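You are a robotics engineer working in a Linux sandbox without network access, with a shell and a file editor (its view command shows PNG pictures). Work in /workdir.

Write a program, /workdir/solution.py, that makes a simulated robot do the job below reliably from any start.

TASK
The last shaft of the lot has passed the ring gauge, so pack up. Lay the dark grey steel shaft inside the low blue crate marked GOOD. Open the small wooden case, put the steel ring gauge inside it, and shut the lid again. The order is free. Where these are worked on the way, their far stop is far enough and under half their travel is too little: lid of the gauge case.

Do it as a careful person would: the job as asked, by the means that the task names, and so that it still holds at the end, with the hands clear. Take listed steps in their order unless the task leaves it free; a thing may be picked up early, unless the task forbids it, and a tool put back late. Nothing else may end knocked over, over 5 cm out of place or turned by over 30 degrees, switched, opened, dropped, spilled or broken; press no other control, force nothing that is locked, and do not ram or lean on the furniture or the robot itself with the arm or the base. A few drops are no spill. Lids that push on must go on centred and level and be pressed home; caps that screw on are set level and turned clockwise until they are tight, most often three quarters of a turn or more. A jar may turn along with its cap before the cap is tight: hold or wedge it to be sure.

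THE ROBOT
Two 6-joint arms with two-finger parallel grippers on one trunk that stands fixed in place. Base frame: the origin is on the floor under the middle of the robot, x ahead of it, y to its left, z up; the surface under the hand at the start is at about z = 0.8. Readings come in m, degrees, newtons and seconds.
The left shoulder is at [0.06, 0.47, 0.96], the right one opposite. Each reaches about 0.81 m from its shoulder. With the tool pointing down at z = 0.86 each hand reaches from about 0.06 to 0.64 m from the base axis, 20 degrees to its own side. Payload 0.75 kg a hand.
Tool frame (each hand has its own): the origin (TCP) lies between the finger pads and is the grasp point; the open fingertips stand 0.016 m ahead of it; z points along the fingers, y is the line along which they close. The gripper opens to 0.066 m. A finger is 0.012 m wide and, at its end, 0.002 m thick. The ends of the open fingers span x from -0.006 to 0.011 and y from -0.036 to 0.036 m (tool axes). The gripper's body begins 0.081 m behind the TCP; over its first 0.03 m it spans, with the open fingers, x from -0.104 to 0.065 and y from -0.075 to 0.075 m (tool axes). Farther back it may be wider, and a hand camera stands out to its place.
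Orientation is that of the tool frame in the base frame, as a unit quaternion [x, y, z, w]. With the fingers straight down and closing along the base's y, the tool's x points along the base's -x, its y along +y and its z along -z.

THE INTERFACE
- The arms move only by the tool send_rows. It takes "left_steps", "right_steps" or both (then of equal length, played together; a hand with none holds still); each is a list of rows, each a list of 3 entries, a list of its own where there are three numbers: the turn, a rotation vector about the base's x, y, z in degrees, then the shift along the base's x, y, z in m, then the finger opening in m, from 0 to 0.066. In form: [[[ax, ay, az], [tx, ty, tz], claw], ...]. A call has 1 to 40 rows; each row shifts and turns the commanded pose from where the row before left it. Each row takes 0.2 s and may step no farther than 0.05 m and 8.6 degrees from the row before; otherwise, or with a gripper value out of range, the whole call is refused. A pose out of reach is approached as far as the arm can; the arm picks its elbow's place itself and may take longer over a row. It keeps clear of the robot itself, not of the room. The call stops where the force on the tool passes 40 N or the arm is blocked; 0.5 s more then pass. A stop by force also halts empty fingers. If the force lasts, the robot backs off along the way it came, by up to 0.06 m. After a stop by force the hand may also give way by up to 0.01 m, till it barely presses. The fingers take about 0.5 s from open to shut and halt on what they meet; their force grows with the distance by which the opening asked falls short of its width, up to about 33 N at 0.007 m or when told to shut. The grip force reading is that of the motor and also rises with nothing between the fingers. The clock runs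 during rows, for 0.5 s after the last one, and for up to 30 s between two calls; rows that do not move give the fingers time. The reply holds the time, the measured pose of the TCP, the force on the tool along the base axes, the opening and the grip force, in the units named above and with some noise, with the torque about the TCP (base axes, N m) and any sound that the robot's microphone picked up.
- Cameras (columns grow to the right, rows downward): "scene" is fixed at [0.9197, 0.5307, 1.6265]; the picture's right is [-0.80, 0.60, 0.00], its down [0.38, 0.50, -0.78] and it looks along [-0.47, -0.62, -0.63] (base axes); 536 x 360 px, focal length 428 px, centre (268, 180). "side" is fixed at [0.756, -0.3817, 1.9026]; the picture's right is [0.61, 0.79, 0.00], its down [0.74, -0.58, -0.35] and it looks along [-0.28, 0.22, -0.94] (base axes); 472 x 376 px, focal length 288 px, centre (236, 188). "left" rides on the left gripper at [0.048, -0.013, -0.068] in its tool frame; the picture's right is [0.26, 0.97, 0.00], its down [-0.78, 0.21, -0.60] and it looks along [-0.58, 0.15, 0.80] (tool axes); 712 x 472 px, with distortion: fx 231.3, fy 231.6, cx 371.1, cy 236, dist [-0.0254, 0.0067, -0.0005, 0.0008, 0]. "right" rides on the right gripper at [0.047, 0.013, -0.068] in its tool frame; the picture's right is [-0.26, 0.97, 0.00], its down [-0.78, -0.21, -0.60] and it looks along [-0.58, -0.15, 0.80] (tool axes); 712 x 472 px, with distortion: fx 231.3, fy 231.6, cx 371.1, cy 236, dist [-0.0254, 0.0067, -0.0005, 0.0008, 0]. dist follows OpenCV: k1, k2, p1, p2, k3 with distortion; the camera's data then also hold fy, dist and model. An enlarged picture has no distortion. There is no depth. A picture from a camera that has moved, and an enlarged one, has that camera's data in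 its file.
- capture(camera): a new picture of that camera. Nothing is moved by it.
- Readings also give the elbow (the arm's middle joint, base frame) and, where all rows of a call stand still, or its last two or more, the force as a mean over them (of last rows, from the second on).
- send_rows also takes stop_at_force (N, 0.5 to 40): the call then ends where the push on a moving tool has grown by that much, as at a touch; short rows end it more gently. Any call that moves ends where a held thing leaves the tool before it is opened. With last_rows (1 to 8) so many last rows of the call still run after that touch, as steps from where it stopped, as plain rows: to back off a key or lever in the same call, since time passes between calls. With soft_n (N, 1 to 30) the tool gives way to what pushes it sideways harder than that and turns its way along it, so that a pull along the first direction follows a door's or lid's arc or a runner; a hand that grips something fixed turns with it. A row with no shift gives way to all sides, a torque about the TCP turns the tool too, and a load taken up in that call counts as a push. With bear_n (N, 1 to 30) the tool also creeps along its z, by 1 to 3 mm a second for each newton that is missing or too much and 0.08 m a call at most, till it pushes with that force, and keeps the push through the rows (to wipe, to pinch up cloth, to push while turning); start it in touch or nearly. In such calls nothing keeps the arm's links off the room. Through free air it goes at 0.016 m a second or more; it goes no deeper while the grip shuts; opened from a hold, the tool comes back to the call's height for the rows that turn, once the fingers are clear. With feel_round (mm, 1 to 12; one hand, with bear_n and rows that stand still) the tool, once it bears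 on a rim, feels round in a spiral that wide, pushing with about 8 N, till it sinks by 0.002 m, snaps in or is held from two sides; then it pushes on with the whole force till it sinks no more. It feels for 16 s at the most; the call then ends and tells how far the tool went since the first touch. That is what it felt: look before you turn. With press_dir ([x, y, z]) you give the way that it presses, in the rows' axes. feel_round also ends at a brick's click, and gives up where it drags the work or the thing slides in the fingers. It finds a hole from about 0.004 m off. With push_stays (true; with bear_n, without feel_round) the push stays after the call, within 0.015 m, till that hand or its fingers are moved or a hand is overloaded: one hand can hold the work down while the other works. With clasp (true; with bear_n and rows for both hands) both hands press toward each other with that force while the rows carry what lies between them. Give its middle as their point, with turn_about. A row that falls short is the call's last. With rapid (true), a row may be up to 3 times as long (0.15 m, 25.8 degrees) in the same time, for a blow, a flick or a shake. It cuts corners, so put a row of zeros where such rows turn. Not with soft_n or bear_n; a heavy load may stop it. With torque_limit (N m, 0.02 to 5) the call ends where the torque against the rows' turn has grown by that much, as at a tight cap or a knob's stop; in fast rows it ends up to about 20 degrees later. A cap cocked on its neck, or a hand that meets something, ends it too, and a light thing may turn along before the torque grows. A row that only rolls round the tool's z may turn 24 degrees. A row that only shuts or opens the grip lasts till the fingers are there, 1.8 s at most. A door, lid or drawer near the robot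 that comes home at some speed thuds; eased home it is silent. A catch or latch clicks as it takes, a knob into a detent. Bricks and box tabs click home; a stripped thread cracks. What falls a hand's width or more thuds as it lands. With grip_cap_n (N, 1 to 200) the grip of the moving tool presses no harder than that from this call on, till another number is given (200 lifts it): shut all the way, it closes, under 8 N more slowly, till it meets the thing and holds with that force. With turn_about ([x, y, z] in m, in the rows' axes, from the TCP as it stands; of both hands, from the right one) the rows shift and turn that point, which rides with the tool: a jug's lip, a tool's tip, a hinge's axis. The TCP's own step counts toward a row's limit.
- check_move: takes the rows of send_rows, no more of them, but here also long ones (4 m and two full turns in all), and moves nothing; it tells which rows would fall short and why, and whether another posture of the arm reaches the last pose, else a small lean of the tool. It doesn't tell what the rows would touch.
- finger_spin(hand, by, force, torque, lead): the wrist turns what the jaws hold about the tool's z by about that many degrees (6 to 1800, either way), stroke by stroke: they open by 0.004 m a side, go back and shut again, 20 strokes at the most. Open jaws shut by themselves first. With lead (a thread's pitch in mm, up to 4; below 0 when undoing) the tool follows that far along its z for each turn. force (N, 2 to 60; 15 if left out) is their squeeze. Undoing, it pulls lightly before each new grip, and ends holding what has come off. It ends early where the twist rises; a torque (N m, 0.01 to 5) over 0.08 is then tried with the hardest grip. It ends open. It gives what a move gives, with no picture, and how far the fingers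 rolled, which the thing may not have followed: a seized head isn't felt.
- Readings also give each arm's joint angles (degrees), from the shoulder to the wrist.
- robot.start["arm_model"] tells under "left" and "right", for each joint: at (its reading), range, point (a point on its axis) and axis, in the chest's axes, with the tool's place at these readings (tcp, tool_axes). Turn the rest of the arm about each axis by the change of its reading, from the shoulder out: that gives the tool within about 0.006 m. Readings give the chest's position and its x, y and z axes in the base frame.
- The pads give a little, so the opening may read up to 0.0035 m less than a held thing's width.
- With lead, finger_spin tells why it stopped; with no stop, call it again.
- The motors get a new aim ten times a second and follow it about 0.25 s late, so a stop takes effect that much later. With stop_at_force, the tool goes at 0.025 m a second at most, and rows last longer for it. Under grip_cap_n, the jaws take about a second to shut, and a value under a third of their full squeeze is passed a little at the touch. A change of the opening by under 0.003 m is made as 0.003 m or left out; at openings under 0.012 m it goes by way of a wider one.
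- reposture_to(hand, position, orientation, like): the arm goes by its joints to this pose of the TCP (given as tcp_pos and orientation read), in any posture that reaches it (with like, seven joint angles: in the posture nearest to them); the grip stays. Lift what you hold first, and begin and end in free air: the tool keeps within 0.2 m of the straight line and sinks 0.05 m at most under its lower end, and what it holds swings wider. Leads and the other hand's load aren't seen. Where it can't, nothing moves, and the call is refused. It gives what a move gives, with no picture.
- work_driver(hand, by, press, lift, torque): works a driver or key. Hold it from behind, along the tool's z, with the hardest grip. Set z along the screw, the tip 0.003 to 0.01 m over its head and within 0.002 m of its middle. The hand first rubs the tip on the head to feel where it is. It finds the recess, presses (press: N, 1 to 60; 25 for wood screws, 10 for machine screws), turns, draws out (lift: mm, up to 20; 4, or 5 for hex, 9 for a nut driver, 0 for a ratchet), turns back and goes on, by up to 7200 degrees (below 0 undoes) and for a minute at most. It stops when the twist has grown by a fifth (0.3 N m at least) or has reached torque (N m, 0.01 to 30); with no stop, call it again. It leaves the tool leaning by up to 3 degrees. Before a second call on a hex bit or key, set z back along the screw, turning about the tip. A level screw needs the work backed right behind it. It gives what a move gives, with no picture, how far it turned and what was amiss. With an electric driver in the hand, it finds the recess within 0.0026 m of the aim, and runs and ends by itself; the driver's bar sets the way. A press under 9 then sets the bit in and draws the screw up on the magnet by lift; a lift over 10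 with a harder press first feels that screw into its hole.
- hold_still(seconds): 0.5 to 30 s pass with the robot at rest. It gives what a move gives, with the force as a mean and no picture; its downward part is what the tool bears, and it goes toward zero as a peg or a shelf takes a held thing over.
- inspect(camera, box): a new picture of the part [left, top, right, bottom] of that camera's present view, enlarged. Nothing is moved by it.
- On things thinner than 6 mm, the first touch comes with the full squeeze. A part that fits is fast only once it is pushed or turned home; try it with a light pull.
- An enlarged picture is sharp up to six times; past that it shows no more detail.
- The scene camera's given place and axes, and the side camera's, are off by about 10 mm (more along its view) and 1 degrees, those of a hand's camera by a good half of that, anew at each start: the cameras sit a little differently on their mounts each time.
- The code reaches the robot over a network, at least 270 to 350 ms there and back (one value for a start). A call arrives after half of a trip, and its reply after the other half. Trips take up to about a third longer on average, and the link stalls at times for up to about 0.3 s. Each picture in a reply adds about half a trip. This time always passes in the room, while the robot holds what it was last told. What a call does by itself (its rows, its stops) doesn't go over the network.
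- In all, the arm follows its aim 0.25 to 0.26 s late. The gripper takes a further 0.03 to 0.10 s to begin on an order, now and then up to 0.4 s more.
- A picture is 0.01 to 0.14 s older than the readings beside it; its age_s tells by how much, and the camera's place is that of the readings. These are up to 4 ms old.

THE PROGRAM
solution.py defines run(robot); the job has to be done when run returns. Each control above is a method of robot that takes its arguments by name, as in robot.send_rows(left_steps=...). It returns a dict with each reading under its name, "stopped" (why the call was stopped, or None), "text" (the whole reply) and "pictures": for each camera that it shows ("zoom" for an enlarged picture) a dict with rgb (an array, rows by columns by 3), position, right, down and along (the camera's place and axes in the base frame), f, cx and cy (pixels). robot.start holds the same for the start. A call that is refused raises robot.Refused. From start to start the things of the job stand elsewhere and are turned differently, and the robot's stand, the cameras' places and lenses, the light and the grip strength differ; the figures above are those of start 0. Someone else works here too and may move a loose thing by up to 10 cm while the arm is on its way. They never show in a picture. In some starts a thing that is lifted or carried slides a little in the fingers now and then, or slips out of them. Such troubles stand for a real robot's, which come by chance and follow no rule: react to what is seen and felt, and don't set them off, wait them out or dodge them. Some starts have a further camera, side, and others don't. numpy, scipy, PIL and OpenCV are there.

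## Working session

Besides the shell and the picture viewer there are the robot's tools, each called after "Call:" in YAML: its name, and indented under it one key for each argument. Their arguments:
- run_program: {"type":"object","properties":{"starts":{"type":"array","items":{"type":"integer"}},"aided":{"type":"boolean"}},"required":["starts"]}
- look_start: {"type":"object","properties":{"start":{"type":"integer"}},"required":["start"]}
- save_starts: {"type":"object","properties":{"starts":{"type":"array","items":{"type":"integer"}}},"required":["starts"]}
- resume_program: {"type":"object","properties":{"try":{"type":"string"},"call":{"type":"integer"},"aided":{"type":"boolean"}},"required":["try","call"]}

Start 0 reads:
time_s: 0.0
left_tcp_pos: [0.3256, 0.1403, 1.0583]
left_orientation: [0.0, 1.0, 0.005, -0.004]
left_contact_force: [0.1, 1.4, -1.3]
left_wrist_torque: [-0.03, -0.03, 0.01]
left_opening: 0.066
left_grasp_force: 0.1
left_joint angles: [51.2, 13.2, 0.0, 73.0, 0.0, 94.5, 51.2]
left_elbow: [0.1389, 0.3711, 1.2379]
right_tcp_pos: [0.3304, -0.1276, 1.0454]
right_orientation: [-0.001, 1.0, -0.005, -0.003]
right_contact_force: [-0.1, -0.4, 0.7]
right_wrist_torque: [0.0, 0.01, -0.01]
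right_opening: 0.066
right_grasp_force: 0.1
right_joint angles: [51.7, 15.9, 0.0, 71.6, 0.0, 93.2, 51.6]
right_elbow: [0.1461, -0.3611, 1.2319]
chest position: [0.0001, -0.0001, 0.9602]
chest axes: [[1.0, -0.0002, 0.0], [0.0002, 1.0, 0.0], [0.0, 0.0, 1.0]]
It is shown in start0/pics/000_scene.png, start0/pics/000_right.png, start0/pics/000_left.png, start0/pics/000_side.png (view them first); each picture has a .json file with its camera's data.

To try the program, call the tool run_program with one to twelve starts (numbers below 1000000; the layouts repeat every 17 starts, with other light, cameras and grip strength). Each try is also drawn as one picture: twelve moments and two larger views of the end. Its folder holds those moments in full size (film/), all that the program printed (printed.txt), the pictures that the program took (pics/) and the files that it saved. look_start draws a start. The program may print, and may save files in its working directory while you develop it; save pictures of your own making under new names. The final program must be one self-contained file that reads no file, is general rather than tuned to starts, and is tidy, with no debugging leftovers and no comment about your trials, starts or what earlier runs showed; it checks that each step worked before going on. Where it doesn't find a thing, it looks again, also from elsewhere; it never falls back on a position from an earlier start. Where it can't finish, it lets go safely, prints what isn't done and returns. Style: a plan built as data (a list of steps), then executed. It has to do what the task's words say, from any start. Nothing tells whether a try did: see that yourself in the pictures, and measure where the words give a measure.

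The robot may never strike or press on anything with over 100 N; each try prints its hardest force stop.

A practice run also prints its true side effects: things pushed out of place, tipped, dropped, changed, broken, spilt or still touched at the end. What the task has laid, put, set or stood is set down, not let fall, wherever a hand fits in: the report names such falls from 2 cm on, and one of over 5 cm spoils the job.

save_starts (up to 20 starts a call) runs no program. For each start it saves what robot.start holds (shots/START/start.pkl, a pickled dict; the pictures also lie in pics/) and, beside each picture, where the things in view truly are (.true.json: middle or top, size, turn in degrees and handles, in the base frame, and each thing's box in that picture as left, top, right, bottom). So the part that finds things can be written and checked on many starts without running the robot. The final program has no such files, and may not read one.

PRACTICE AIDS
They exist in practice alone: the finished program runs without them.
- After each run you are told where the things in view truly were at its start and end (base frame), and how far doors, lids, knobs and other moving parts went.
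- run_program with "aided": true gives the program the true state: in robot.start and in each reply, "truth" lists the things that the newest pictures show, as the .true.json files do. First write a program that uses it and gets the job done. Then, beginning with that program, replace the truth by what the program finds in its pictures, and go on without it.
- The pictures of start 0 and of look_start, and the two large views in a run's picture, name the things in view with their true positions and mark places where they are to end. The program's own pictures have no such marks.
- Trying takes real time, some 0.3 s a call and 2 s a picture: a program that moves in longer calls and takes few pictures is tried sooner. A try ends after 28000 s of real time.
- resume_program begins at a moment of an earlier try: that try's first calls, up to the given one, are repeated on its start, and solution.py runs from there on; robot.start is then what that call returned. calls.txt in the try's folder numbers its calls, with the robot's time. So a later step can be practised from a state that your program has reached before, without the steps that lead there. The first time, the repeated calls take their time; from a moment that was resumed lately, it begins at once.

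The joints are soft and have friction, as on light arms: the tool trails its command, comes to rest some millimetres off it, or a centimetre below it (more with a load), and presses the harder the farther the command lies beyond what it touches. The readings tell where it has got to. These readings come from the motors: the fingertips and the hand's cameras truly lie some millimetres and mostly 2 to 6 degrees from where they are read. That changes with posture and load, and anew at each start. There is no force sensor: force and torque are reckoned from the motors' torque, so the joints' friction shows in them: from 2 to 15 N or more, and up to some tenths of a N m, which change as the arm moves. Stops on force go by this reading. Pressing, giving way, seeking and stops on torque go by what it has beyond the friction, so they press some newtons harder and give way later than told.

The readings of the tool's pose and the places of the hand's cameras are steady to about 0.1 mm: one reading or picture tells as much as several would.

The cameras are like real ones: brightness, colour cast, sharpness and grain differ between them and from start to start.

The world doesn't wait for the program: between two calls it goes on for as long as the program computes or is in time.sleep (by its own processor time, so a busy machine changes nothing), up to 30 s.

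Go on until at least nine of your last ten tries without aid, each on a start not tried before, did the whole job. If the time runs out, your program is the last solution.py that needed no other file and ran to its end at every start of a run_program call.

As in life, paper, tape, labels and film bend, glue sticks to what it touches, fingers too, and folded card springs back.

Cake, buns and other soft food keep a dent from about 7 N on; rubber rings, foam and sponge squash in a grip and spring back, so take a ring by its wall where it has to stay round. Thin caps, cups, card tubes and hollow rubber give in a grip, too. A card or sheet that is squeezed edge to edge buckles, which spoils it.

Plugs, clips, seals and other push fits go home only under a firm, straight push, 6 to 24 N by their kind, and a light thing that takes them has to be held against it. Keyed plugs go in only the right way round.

```bash
cd /workdir; ls -laR . | head -50; for f in start0/pics/*.json; do echo $f; cat $f; echo; done; nproc; free -g; python3 -V; pip list 2>/dev/null
```

```text
.:
total 16
drwxr-xr-x  4 agent agent 4096 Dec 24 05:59 .
drwxr-xr-x 22 root  root  4096 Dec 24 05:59 ..
drwxr-xr-x  2 agent agent 4096 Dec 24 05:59 pics
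drwxr-xr-x  3 agent agent 4096 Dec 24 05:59 start0

./pics:
total 8
drwxr-xr-x 2 agent agent 4096 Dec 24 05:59 .
drwxr-xr-x 4 agent agent 4096 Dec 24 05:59 ..

./start0:
total 12
drwxr-xr-x 3 agent agent 4096 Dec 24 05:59 .
drwxr-xr-x 4 agent agent 4096 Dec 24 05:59 ..
drwxr-xr-x 2 agent agent 4096 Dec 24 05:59 pics

./start0/pics:
total 1500
drwxr-xr-x 2 agent agent   4096 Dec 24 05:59 .
drwxr-xr-x 3 agent agent   4096 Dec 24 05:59 ..
-rw-r--r-- 1 agent agent    277 Jan  1  1970 000_left.json
-rw-r--r-- 1 agent agent 489351 Jan  1  1970 000_left.png
-rw-r--r-- 1 agent agent    278 Jan  1  1970 000_right.json
-rw-r--r-- 1 agent agent 410835 Jan  1  1970 000_right.png
-rw-r--r-- 1 agent agent    198 Jan  1  1970 000_scene.json
-rw-r--r-- 1 agent agent 320662 Jan  1  1970 000_scene.png
-rw-r--r-- 1 agent agent    196 Jan  1  1970 000_side.json
-rw-r--r-- 1 agent agent 279881 Jan  1  1970 000_side.png
start0/pics/000_left.json
{"position": [0.2784, 0.1266, 1.1277], "right": [-0.2564, 0.9665, 0.0117], "down": [0.7794, 0.1995, 0.5938], "along": [0.5716, 0.1614, -0.8045], "f": 231.3, "cx": 371.1, "cy": 236.0, "fy": 231.6, "dist": [-0.0254, 0.0067, -0.0005, 0.0008, 0], "model": "radial", "age_s": 0.034}
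start0/pics/000_right.json
{"position": [0.2825, -0.1144, 1.1127], "right": [0.2551, 0.9668, -0.0125], "down": [0.78, -0.1982, 0.5936], "along": [0.5714, -0.1611, -0.8047], "f": 231.3, "cx": 371.1, "cy": 236.0, "fy": 231.6, "dist": [-0.0254, 0.0067, -0.0005, 0.0008, 0], "model": "radial", "age_s": 0.042}
start0/pics/000_scene.json
{"position": [0.9197, 0.5307, 1.6265], "right": [-0.7995, 0.6006, 0.0], "down": [0.3787, 0.5042, -0.7761], "along": [-0.4662, -0.6205, -0.6306], "f": 427.5, "cx": 268.0, "cy": 180.0, "age_s": 0.069}
start0/pics/000_side.json
{"position": [0.756, -0.3817, 1.9026], "right": [0.615, 0.7885, 0.0], "down": [0.7375, -0.5752, -0.3539], "along": [-0.2791, 0.2177, -0.9353], "f": 287.6, "cx": 236.0, "cy": 188.0, "age_s": 0.064}
2
               total        used        free      shared  buff/cache   available
Mem:               3           0           3           0           0           3
Swap:              0           0           0
Python 3.13.15
```

View /workdir/start0/pics/000_scene.png

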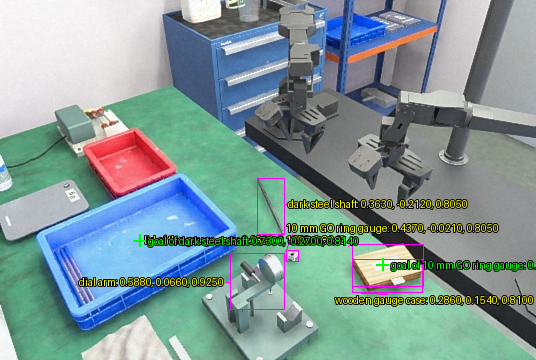

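View /workdir/start0/pics/000_right.png

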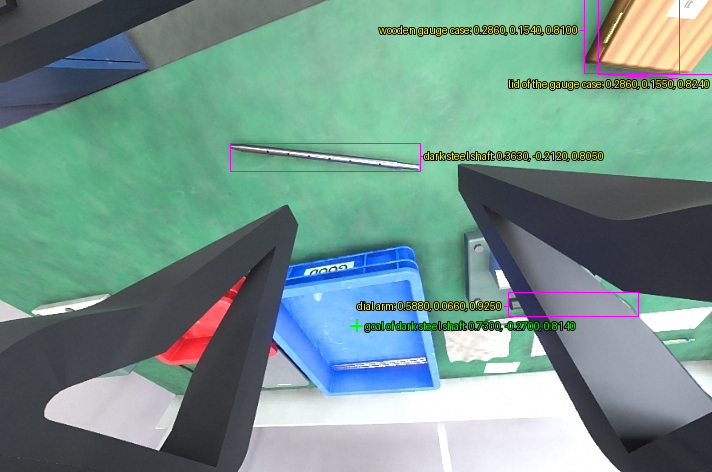

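View /workdir/start0/pics/000_left.png

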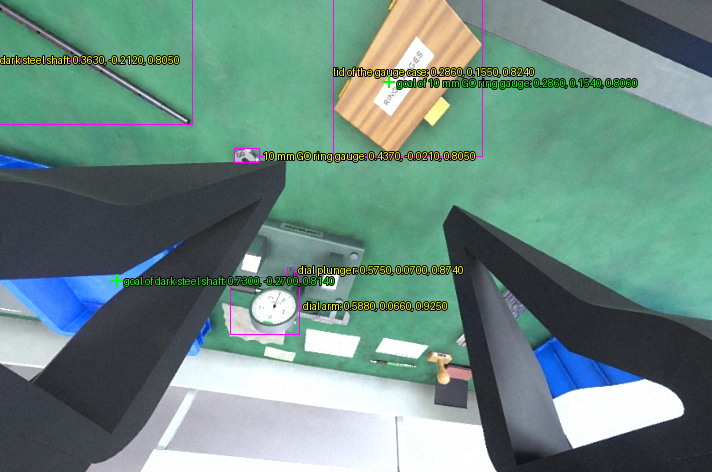

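View /workdir/start0/pics/000_side.png

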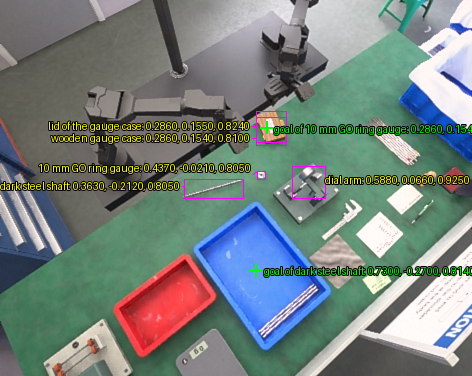

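Call:
save_starts:
  starts: [0,1,2,3,4,5,6,7,8,9,10,11,12,13,14,15,16]

```text
shots/0: start.pkl, pics/000_scene.true.json, pics/000_right.true.json, pics/000_left.true.json, pics/000_side.true.json
shots/1: start.pkl, pics/000_scene.true.json, pics/000_right.true.json, pics/000_left.true.json, pics/000_side.true.json
shots/2: start.pkl, pics/000_scene.true.json, pics/000_right.true.json, pics/000_left.true.json, pics/000_side.true.json
shots/3: start.pkl, pics/000_scene.true.json, pics/000_right.true.json, pics/000_left.true.json, pics/000_side.true.json
shots/4: start.pkl, pics/000_scene.true.json, pics/000_right.true.json, pics/000_left.true.json, pics/000_side.true.json
shots/5: start.pkl, pics/000_scene.true.json, pics/000_right.true.json, pics/000_left.true.json, pics/000_side.true.json
shots/6: start.pkl, pics/000_scene.true.json, pics/000_right.true.json, pics/000_left.true.json, pics/000_side.true.json
shots/7: start.pkl, pics/000_scene.true.json, pics/000_right.true.json, pics/000_left.true.json, pics/000_side.true.json
shots/8: start.pkl, pics/000_scene.true.json, pics/000_right.true.json, pics/000_left.true.json, pics/000_side.true.json
shots/9: start.pkl, pics/000_scene.true.json, pics/000_right.true.json, pics/000_left.true.json, pics/000_side.true.json
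shots/10: start.pkl, pics/000_scene.true.json, pics/000_right.true.json, pics/000_left.true.json, pics/000_side.true.json
shots/11: start.pkl, pics/000_scene.true.json, pics/000_right.true.json, pics/000_left.true.json, pics/000_side.true.json
shots/12: start.pkl, pics/000_scene.true.json, pics/000_right.true.json, pics/000_left.true.json, pics/000_side.true.json
shots/13: start.pkl, pics/000_scene.true.json, pics/000_right.true.json, pics/000_left.true.json, pics/000_side.true.json
shots/14: start.pkl, pics/000_scene.true.json, pics/000_right.true.json, pics/000_left.true.json, pics/000_side.true.json
shots/15: start.pkl, pics/000_scene.true.json, pics/000_right.true.json, pics/000_left.true.json, pics/000_side.true.json
shots/16: start.pkl, pics/000_scene.true.json, pics/000_right.true.json, pics/000_left.true.json, pics/000_side.true.json
```

```bash
cd /workdir; ls -R shots/0; for c in scene right left side; do cat shots/0/pics/000_$c.true.json; echo; done; python3 -c "
import pickle
d=pickle.load(open('shots/0/start.pkl','rb'))
for k,v in d.items():
    if k=='pictures':
        for c,p in v.items(): print(c,{a:(b if a!='rgb' else b.shape) for a,b in p.items()})
    else: print(k,':',v)
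"; python3 -c "import cv2,scipy,numpy,PIL;print(cv2.__version__,scipy.__version__,numpy.__version__,PIL.__version__)"; python3 -c "import matplotlib"
```

```text
shots/0:
pics
start.pkl

shots/0/pics:
000_left.json
000_left.png
000_left.true.json
000_right.json
000_right.png
000_right.true.json
000_scene.json
000_scene.png
000_scene.true.json
000_side.json
000_side.png
000_side.true.json
{"time_s": 0.0, "things": [{"name": "dark steel shaft", "centre": [0.363, -0.212, 0.805], "size": [0.25, 0.01, 0.01], "yaw": 70.0, "tilt": 0, "foot_top_z": [0.8, 0.81], "box": [257, 178, 284, 234]}, {"name": "crate for good shafts", "top": [0.73, -0.27, 0.814], "size": [0.26, 0.37], "yaw": -90.0}, {"name": "lid of the gauge case", "centre": [0.286, 0.155, 0.824], "handles": [[0.305, 0.205, 0.823]], "moves": "turns", "axis": [0.94, -0.35, 0.0], "pivot": [0.27, 0.11, 0.82], "now": -0.0, "shut_open": [0.0, 105.0], "box": [352, 244, 423, 286]}, {"name": "10 mm GO ring gauge", "centre": [0.437, -0.021, 0.805], "size": [0.032, 0.032, 0.01], "yaw": 125.0, "tilt": 0, "foot_top_z": [0.8, 0.81], "box": [286, 250, 298, 261]}, {"name": "gauge case", "top": [0.286, 0.154, 0.806], "size": [0.124, 0.074], "yaw": 160.0}, {"name": "wooden gauge case", "centre": [0.286, 0.154, 0.81], "size": [0.14, 0.09, 0.02], "yaw": 160.0, "tilt": 0, "foot_top_z": [0.8, 0.82], "box": [352, 259, 422, 292]}, {"name": "dial arm", "centre": [0.588, 0.066, 0.925], "handles": [[0.593, 0.012, 0.9]], "moves": "turns", "axis": [0.0, 1.0, 0.0], "pivot": [0.66, 0.07, 0.9], "now": -0.0, "shut_open": [0.0, 100.0], "box": [230, 253, 284, 309]}, {"name": "dial plunger", "centre": [0.575, 0.07, 0.874], "moves": "slides", "axis": [0.0, 0.0, 1.0], "now": -0.0, "shut_open": [0.0, 0.008]}]}
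{"time_s": 0.0, "things": [{"name": "dark steel shaft", "centre": [0.363, -0.212, 0.805], "size": [0.25, 0.01, 0.01], "yaw": 70.0, "tilt": 0, "foot_top_z": [0.8, 0.81], "box": [230, 143, 420, 171]}, {"name": "crate for good shafts", "top": [0.73, -0.27, 0.814], "size": [0.26, 0.37], "yaw": -90.0}, {"name": "lid of the gauge case", "centre": [0.286, 0.155, 0.824], "handles": [[0.305, 0.205, 0.823]], "moves": "turns", "axis": [0.94, -0.35, 0.0], "pivot": [0.27, 0.11, 0.82], "now": -0.0, "shut_open": [0.0, 105.0], "box": [598, -22, 757, 74]}, {"name": "10 mm GO ring gauge", "centre": [0.437, -0.021, 0.805], "size": [0.032, 0.032, 0.01], "yaw": 125.0, "tilt": 0, "foot_top_z": [0.8, 0.81]}, {"name": "gauge case", "top": [0.286, 0.154, 0.806], "size": [0.124, 0.074], "yaw": 160.0}, {"name": "wooden gauge case", "centre": [0.286, 0.154, 0.81], "size": [0.14, 0.09, 0.02], "yaw": 160.0, "tilt": 0, "foot_top_z": [0.8, 0.82], "box": [584, -16, 679, 73]}, {"name": "dial arm", "centre": [0.588, 0.066, 0.925], "handles": [[0.593, 0.012, 0.9]], "moves": "turns", "axis": [0.0, 1.0, 0.0], "pivot": [0.66, 0.07, 0.9], "now": -0.0, "shut_open": [0.0, 100.0], "box": [508, 292, 638, 316]}, {"name": "dial plunger", "centre": [0.575, 0.07, 0.874], "moves": "slides", "axis": [0.0, 0.0, 1.0], "now": -0.0, "shut_open": [0.0, 0.008]}]}
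{"time_s": 0.0, "things": [{"name": "dark steel shaft", "centre": [0.363, -0.212, 0.805], "size": [0.25, 0.01, 0.01], "yaw": 70.0, "tilt": 0, "foot_top_z": [0.8, 0.81], "box": [-10, -6, 192, 124]}, {"name": "crate for good shafts", "top": [0.73, -0.27, 0.814], "size": [0.26, 0.37], "yaw": -90.0}, {"name": "lid of the gauge case", "centre": [0.286, 0.155, 0.824], "handles": [[0.305, 0.205, 0.823]], "moves": "turns", "axis": [0.94, -0.35, 0.0], "pivot": [0.27, 0.11, 0.82], "now": -0.0, "shut_open": [0.0, 105.0], "box": [333, -14, 482, 156]}, {"name": "10 mm GO ring gauge", "centre": [0.437, -0.021, 0.805], "size": [0.032, 0.032, 0.01], "yaw": 125.0, "tilt": 0, "foot_top_z": [0.8, 0.81], "box": [234, 148, 259, 162]}, {"name": "gauge case", "top": [0.286, 0.154, 0.806], "size": [0.124, 0.074], "yaw": 160.0}, {"name": "wooden gauge case", "centre": [0.286, 0.154, 0.81], "size": [0.14, 0.09, 0.02], "yaw": 160.0, "tilt": 0, "foot_top_z": [0.8, 0.82]}, {"name": "dial arm", "centre": [0.588, 0.066, 0.925], "handles": [[0.593, 0.012, 0.9]], "moves": "turns", "axis": [0.0, 1.0, 0.0], "pivot": [0.66, 0.07, 0.9], "now": -0.0, "shut_open": [0.0, 100.0], "box": [230, 277, 299, 334]}, {"name": "dial plunger", "centre": [0.575, 0.07, 0.874], "moves": "slides", "axis": [0.0, 0.0, 1.0], "now": -0.0, "shut_open": [0.0, 0.008], "box": [287, 267, 294, 278]}]}
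{"time_s": 0.0, "things": [{"name": "dark steel shaft", "centre": [0.363, -0.212, 0.805], "size": [0.25, 0.01, 0.01], "yaw": 70.0, "tilt": 0, "foot_top_z": [0.8, 0.81], "box": [184, 179, 243, 198]}, {"name": "crate for good shafts", "top": [0.73, -0.27, 0.814], "size": [0.26, 0.37], "yaw": -90.0}, {"name": "lid of the gauge case", "centre": [0.286, 0.155, 0.824], "handles": [[0.305, 0.205, 0.823]], "moves": "turns", "axis": [0.94, -0.35, 0.0], "pivot": [0.27, 0.11, 0.82], "now": -0.0, "shut_open": [0.0, 105.0], "box": [256, 111, 286, 142]}, {"name": "10 mm GO ring gauge", "centre": [0.437, -0.021, 0.805], "size": [0.032, 0.032, 0.01], "yaw": 125.0, "tilt": 0, "foot_top_z": [0.8, 0.81], "box": [257, 171, 265, 179]}, {"name": "gauge case", "top": [0.286, 0.154, 0.806], "size": [0.124, 0.074], "yaw": 160.0}, {"name": "wooden gauge case", "centre": [0.286, 0.154, 0.81], "size": [0.14, 0.09, 0.02], "yaw": 160.0, "tilt": 0, "foot_top_z": [0.8, 0.82], "box": [256, 117, 286, 145]}, {"name": "dial arm", "centre": [0.588, 0.066, 0.925], "handles": [[0.593, 0.012, 0.9]], "moves": "turns", "axis": [0.0, 1.0, 0.0], "pivot": [0.66, 0.07, 0.9], "now": -0.0, "shut_open": [0.0, 100.0], "box": [292, 166, 325, 198]}, {"name": "dial plunger", "centre": [0.575, 0.07, 0.874], "moves": "slides", "axis": [0.0, 0.0, 1.0], "now": -0.0, "shut_open": [0.0, 0.008]}]}
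stopped : None
text : time_s: 0.0
left_tcp_pos: [0.3256, 0.1403, 1.0583]
left_orientation: [0.0, 1.0, 0.005, -0.004]
left_contact_force: [0.1, 1.4, -1.3]
left_wrist_torque: [-0.03, -0.03, 0.01]
left_opening: 0.066
left_grasp_force: 0.1
left_joint angles: [51.2, 13.2, 0.0, 73.0, 0.0, 94.5, 51.2]
left_elbow: [0.1389, 0.3711, 1.2379]
right_tcp_pos: [0.3304, -0.1276, 1.0454]
right_orientation: [-0.001, 1.0, -0.005, -0.003]
right_contact_force: [-0.1, -0.4, 0.7]
right_wrist_torque: [0.0, 0.01, -0.01]
right_opening: 0.066
right_grasp_force: 0.1
right_joint angles: [51.7, 15.9, 0.0, 71.6, 0.0, 93.2, 51.6]
right_elbow: [0.1461, -0.3611, 1.2319]
chest position: [0.0001, -0.0001, 0.9602]
chest axes: [[1.0, -0.0002, 0.0], [0.0002, 1.0, 0.0], [0.0, 0.0, 1.0]]
time_s : 0.0
left_tcp_pos : [0.3256, 0.1403, 1.0583]
left_orientation : [0.0, 1.0, 0.005, -0.004]
left_contact_force : [0.1, 1.4, -1.3]
left_wrist_torque : [-0.03, -0.03, 0.01]
left_opening : 0.066
left_grasp_force : 0.1
left_joint angles : [51.2, 13.2, 0.0, 73.0, 0.0, 94.5, 51.2]
left_elbow : [0.1389, 0.3711, 1.2379]
right_tcp_pos : [0.3304, -0.1276, 1.0454]
right_orientation : [-0.001, 1.0, -0.005, -0.003]
right_contact_force : [-0.1, -0.4, 0.7]
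right_wrist_torque : [0.0, 0.01, -0.01]
right_opening : 0.066
right_grasp_force : 0.1
right_joint angles : [51.7, 15.9, 0.0, 71.6, 0.0, 93.2, 51.6]
right_elbow : [0.1461, -0.3611, 1.2319]
chest position : [0.0001, -0.0001, 0.9602]
chest axes : [[1.0, -0.0002, 0.0], [0.0002, 1.0, 0.0], [0.0, 0.0, 1.0]]
scene {'position': array([0.9197, 0.5307, 1.6265]), 'right': array([-0.7995,  0.6006,  0.    ]), 'down': array([ 0.3787,  0.5042, -0.7761]), 'along': array([-0.4662, -0.6205, -0.6306]), 'f': 427.5, 'cx': 268.0, 'cy': 180.0, 'age_s': 0.069, 'rgb': (360, 536, 3)}
right {'position': array([ 0.2825, -0.1144,  1.1127]), 'right': array([ 0.2551,  0.9668, -0.0125]), 'down': array([ 0.78  , -0.1982,  0.5936]), 'along': array([ 0.5714, -0.1611, -0.8047]), 'f': 231.3, 'cx': 371.1, 'cy': 236.0, 'fy': 231.6, 'dist': array([-0.0254,  0.0067, -0.0005,  0.0008,  0.    ]), 'model': 'radial', 'age_s': 0.042, 'rgb': (472, 712, 3)}
left {'position': array([0.2784, 0.1266, 1.1277]), 'right': array([-0.2564,  0.9665,  0.0117]), 'down': array([0.7794, 0.1995, 0.5938]), 'along': array([ 0.5716,  0.1614, -0.8045]), 'f': 231.3, 'cx': 371.1, 'cy': 236.0, 'fy': 231.6, 'dist': array([-0.0254,  0.0067, -0.0005,  0.0008,  0.    ]), 'model': 'radial', 'age_s': 0.034, 'rgb': (472, 712, 3)}
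side {'position': array([ 0.756 , -0.3817,  1.9026]), 'right': array([0.615 , 0.7885, 0.    ]), 'down': array([ 0.7375, -0.5752, -0.3539]), 'along': array([-0.2791,  0.2177, -0.9353]), 'f': 287.6, 'cx': 236.0, 'cy': 188.0, 'age_s': 0.064, 'rgb': (376, 472, 3)}
arm_model : {'left': {'at': [51.16, 13.22, 0.01, 73.03, -0.03, 94.5, 51.16], 'range': [[-175.0, 175.0], [-104.0, 70.0], [0.0, 0.0], [2.0, 178.0], [-175.0, 175.0], [-105.0, 126.0], [-175.0, 175.0]], 'point': [[0.06, 0.47, -0.0481], [0.06, 0.47, 0.0], [0.06, 0.47, 0.0], [0.1394, 0.3714, 0.2784], [0.2646, 0.216, 0.2915], [0.3271, 0.1382, 0.2981], [0.3263, 0.1393, 0.1933]], 'axis': [[0.0, 0.0, -1.0], [0.7789, 0.6272, 0.0], [0.0, 0.0, 0.0], [0.7789, 0.6272, 0.0], [-0.6258, 0.7772, -0.0654], [0.7789, 0.6272, 0.0006], [0.0078, -0.0105, 0.9999]], 'slides': [False, False, False, False, False, False, False], 'tcp': [0.3257, 0.1403, 0.0983], 'tool_axes': [[-1.0, -0.0009, 0.007], [-0.0008, 0.9999, 0.0105], [-0.007, 0.0105, -0.9999]]}, 'right': {'at': [51.7, 15.91, 0.0, 71.64, -0.01, 93.23, 51.58], 'range': [[-175.0, 175.0], [-104.0, 70.0], [0.0, 0.0], [2.0, 178.0], [-175.0, 175.0], [-105.0, 126.0], [-175.0, 175.0]], 'point': [[0.06, -0.47, -0.048], [0.06, -0.47, 0.0], [0.06, -0.47, 0.0], [0.1465, -0.3605, 0.2722], [0.2703, -0.2037, 0.2807], [0.3322, -0.1253, 0.285], [0.3314, -0.1265, 0.1803]], 'axis': [[0.0, 0.0, 1.0], [-0.7847, 0.6198, 0.0], [0.0, 0.0, 0.0], [-0.7847, 0.6198, 0.0], [0.6193, 0.784, 0.0428], [-0.7847, 0.6198, -0.0002], [-0.0083, -0.0108, -0.9999]], 'slides': [False, False, False, False, False, False, False], 'tcp': [0.3307, -0.1275, 0.0853], 'tool_axes': [[-1.0, -0.0012, 0.0075], [-0.0013, 0.9999, -0.0108], [-0.0075, -0.0108, -0.9999]]}}
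4.12.0 1.16.1 2.3.5 12.3.0Traceback (most recent call last):
  File "<string>", line 1, in <module>
    import matplotlib
ModuleNotFoundError: No module named 'matplotlib'
```

```bash
cd /workdir; mkdir -p dev; cat > dev/summ.py <<'E'
import json,pickle,sys,glob,os
for s in sorted(int(x) for x in os.listdir('shots')):
    T={}
    for f in glob.glob(f'shots/{s}/pics/*.true.json'):
        for t in json.load(open(f))['things']: T[t['name']]=t
    d=pickle.load(open(f'shots/{s}/start.pkl','rb'))
    sh=T['dark steel shaft'];cr=T['crate for good shafts'];l=T['lid of the gauge case'];r=[v for k,v in T.items() if 'ring' in k][0];c=T['wooden gauge case']
    print(s,'shaft',sh['centre'],sh['size'],sh['yaw'],'| crate',cr['top'],cr['size'],cr['yaw'],'| ring',r['name'][:5],r['centre'],r['size'])
    print('    case',c['centre'],c['size'],c['yaw'],'h',l['handles'],l['axis'],l['shut_open'],'dial',T.get('dial arm',{}).get('centre'), list(d['pictures']), len(T))
E
python3 dev/summ.py
python3 - <<'E'
import cv2,numpy as np
for c in ['scene','side']:
    ims=[]
    for s in range(17):
        im=cv2.imread(f'/workdir/shots/{s}/pics/000_{c}.png'); im=cv2.resize(im,(536,360)); cv2.putText(im,str(s),(5,25),0,1,(0,0,255),2); ims.append(im)
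    ims.append(ims[0]*0)
    for k in range(2):
        cv2.imwrite(f'/workdir/dev/m_{c}{k}.png',np.vstack([np.hstack(ims[9*k+3*i:9*k+3*i+3]) for i in range(3)]))
E
```

```text
0 shaft [0.363, -0.212, 0.805] [0.25, 0.01, 0.01] 70.0 | crate [0.73, -0.27, 0.814] [0.26, 0.37] -90.0 | ring 10 mm [0.437, -0.021, 0.805] [0.032, 0.032, 0.01]
    case [0.286, 0.154, 0.81] [0.14, 0.09, 0.02] 160.0 h [[0.305, 0.205, 0.823]] [0.94, -0.35, 0.0] [0.0, 105.0] dial [0.588, 0.066, 0.925] ['scene', 'right', 'left', 'side'] 8
1 shaft [0.4, -0.077, 0.805] [0.25, 0.01, 0.01] -57.0 | crate [0.783, -0.318, 0.814] [0.26, 0.37] 88.0 | ring 10 mm [0.415, 0.085, 0.805] [0.032, 0.032, 0.01]
    case [0.442, 0.23, 0.81] [0.14, 0.09, 0.02] 96.0 h [[0.496, 0.235, 0.823]] [0.1, -1.0, 0.0] [0.0, 105.0] dial [0.588, 0.016, 0.925] ['scene', 'right', 'left', 'side'] 8
2 shaft [0.39, -0.239, 0.805] [0.25, 0.01, 0.01] 15.0 | crate [0.78, -0.32, 0.814] [0.26, 0.37] -90.0 | ring 10 mm [0.493, -0.163, 0.805] [0.032, 0.032, 0.01]
    case [0.328, 0.037, 0.81] [0.14, 0.09, 0.02] 82.0 h [[0.382, 0.03, 0.823]] [-0.13, -0.99, 0.0] [0.0, 105.0] dial [0.638, 0.016, 0.925] ['scene', 'right', 'left', 'side'] 9
3 shaft [0.433, -0.277, 0.805] [0.25, 0.01, 0.01] -141.0 | crate [0.78, -0.37, 0.814] [0.26, 0.37] -90.0 | ring 10 mm [0.532, -0.02, 0.805] [0.032, 0.032, 0.01]
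    case [0.36, 0.191, 0.81] [0.14, 0.09, 0.02] -72.0 h [[0.309, 0.174, 0.823]] [-0.32, 0.95, 0.0] [0.0, 105.0] dial [0.638, -0.034, 0.925] ['scene', 'right', 'left', 'side'] 8
4 shaft [0.308, -0.141, 0.805] [0.25, 0.01, 0.01] -94.0 | crate [0.73, -0.27, 0.814] [0.26, 0.37] -90.0 | ring 10 mm [0.476, -0.024, 0.805] [0.032, 0.032, 0.01]
    case [0.319, 0.117, 0.81] [0.14, 0.09, 0.02] -31.0 h [[0.291, 0.071, 0.823]] [-0.85, 0.52, 0.0] [0.0, 105.0] dial [0.588, 0.066, 0.925] ['scene', 'right', 'left', 'side'] 8
5 shaft [0.329, -0.269, 0.805] [0.25, 0.01, 0.01] 32.0 | crate [0.73, -0.32, 0.814] [0.26, 0.37] -90.0 | ring 10 mm [0.353, -0.147, 0.805] [0.032, 0.032, 0.01]
    case [0.435, 0.073, 0.81] [0.14, 0.09, 0.02] -136.0 h [[0.398, 0.112, 0.823]] [0.72, 0.69, 0.0] [0.0, 105.0] dial [0.588, 0.016, 0.925] ['scene', 'right', 'left', 'side'] 9
6 shaft [0.266, -0.088, 0.805] [0.25, 0.01, 0.01] 72.0 | crate [0.73, -0.37, 0.814] [0.26, 0.37] -90.0 | ring 10 mm [0.415, -0.075, 0.805] [0.032, 0.032, 0.01]
    case [0.344, 0.173, 0.81] [0.14, 0.09, 0.02] 55.0 h [[0.388, 0.142, 0.823]] [-0.57, -0.82, 0.0] [0.0, 105.0] dial [0.588, -0.034, 0.925] ['scene', 'right', 'left', 'side'] 8Traceback (most recent call last):
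  File "/workdir/dev/summ.py", line 8, in <module>
    print(s,'shaft',sh['centre'],sh['size'],sh['yaw'],'| crate',cr['top'],cr['size'],cr['yaw'],'| ring',r['name'][:5],r['centre'],r['size'])
                                                                ~~^^^^^^^
KeyError: 'top'
```

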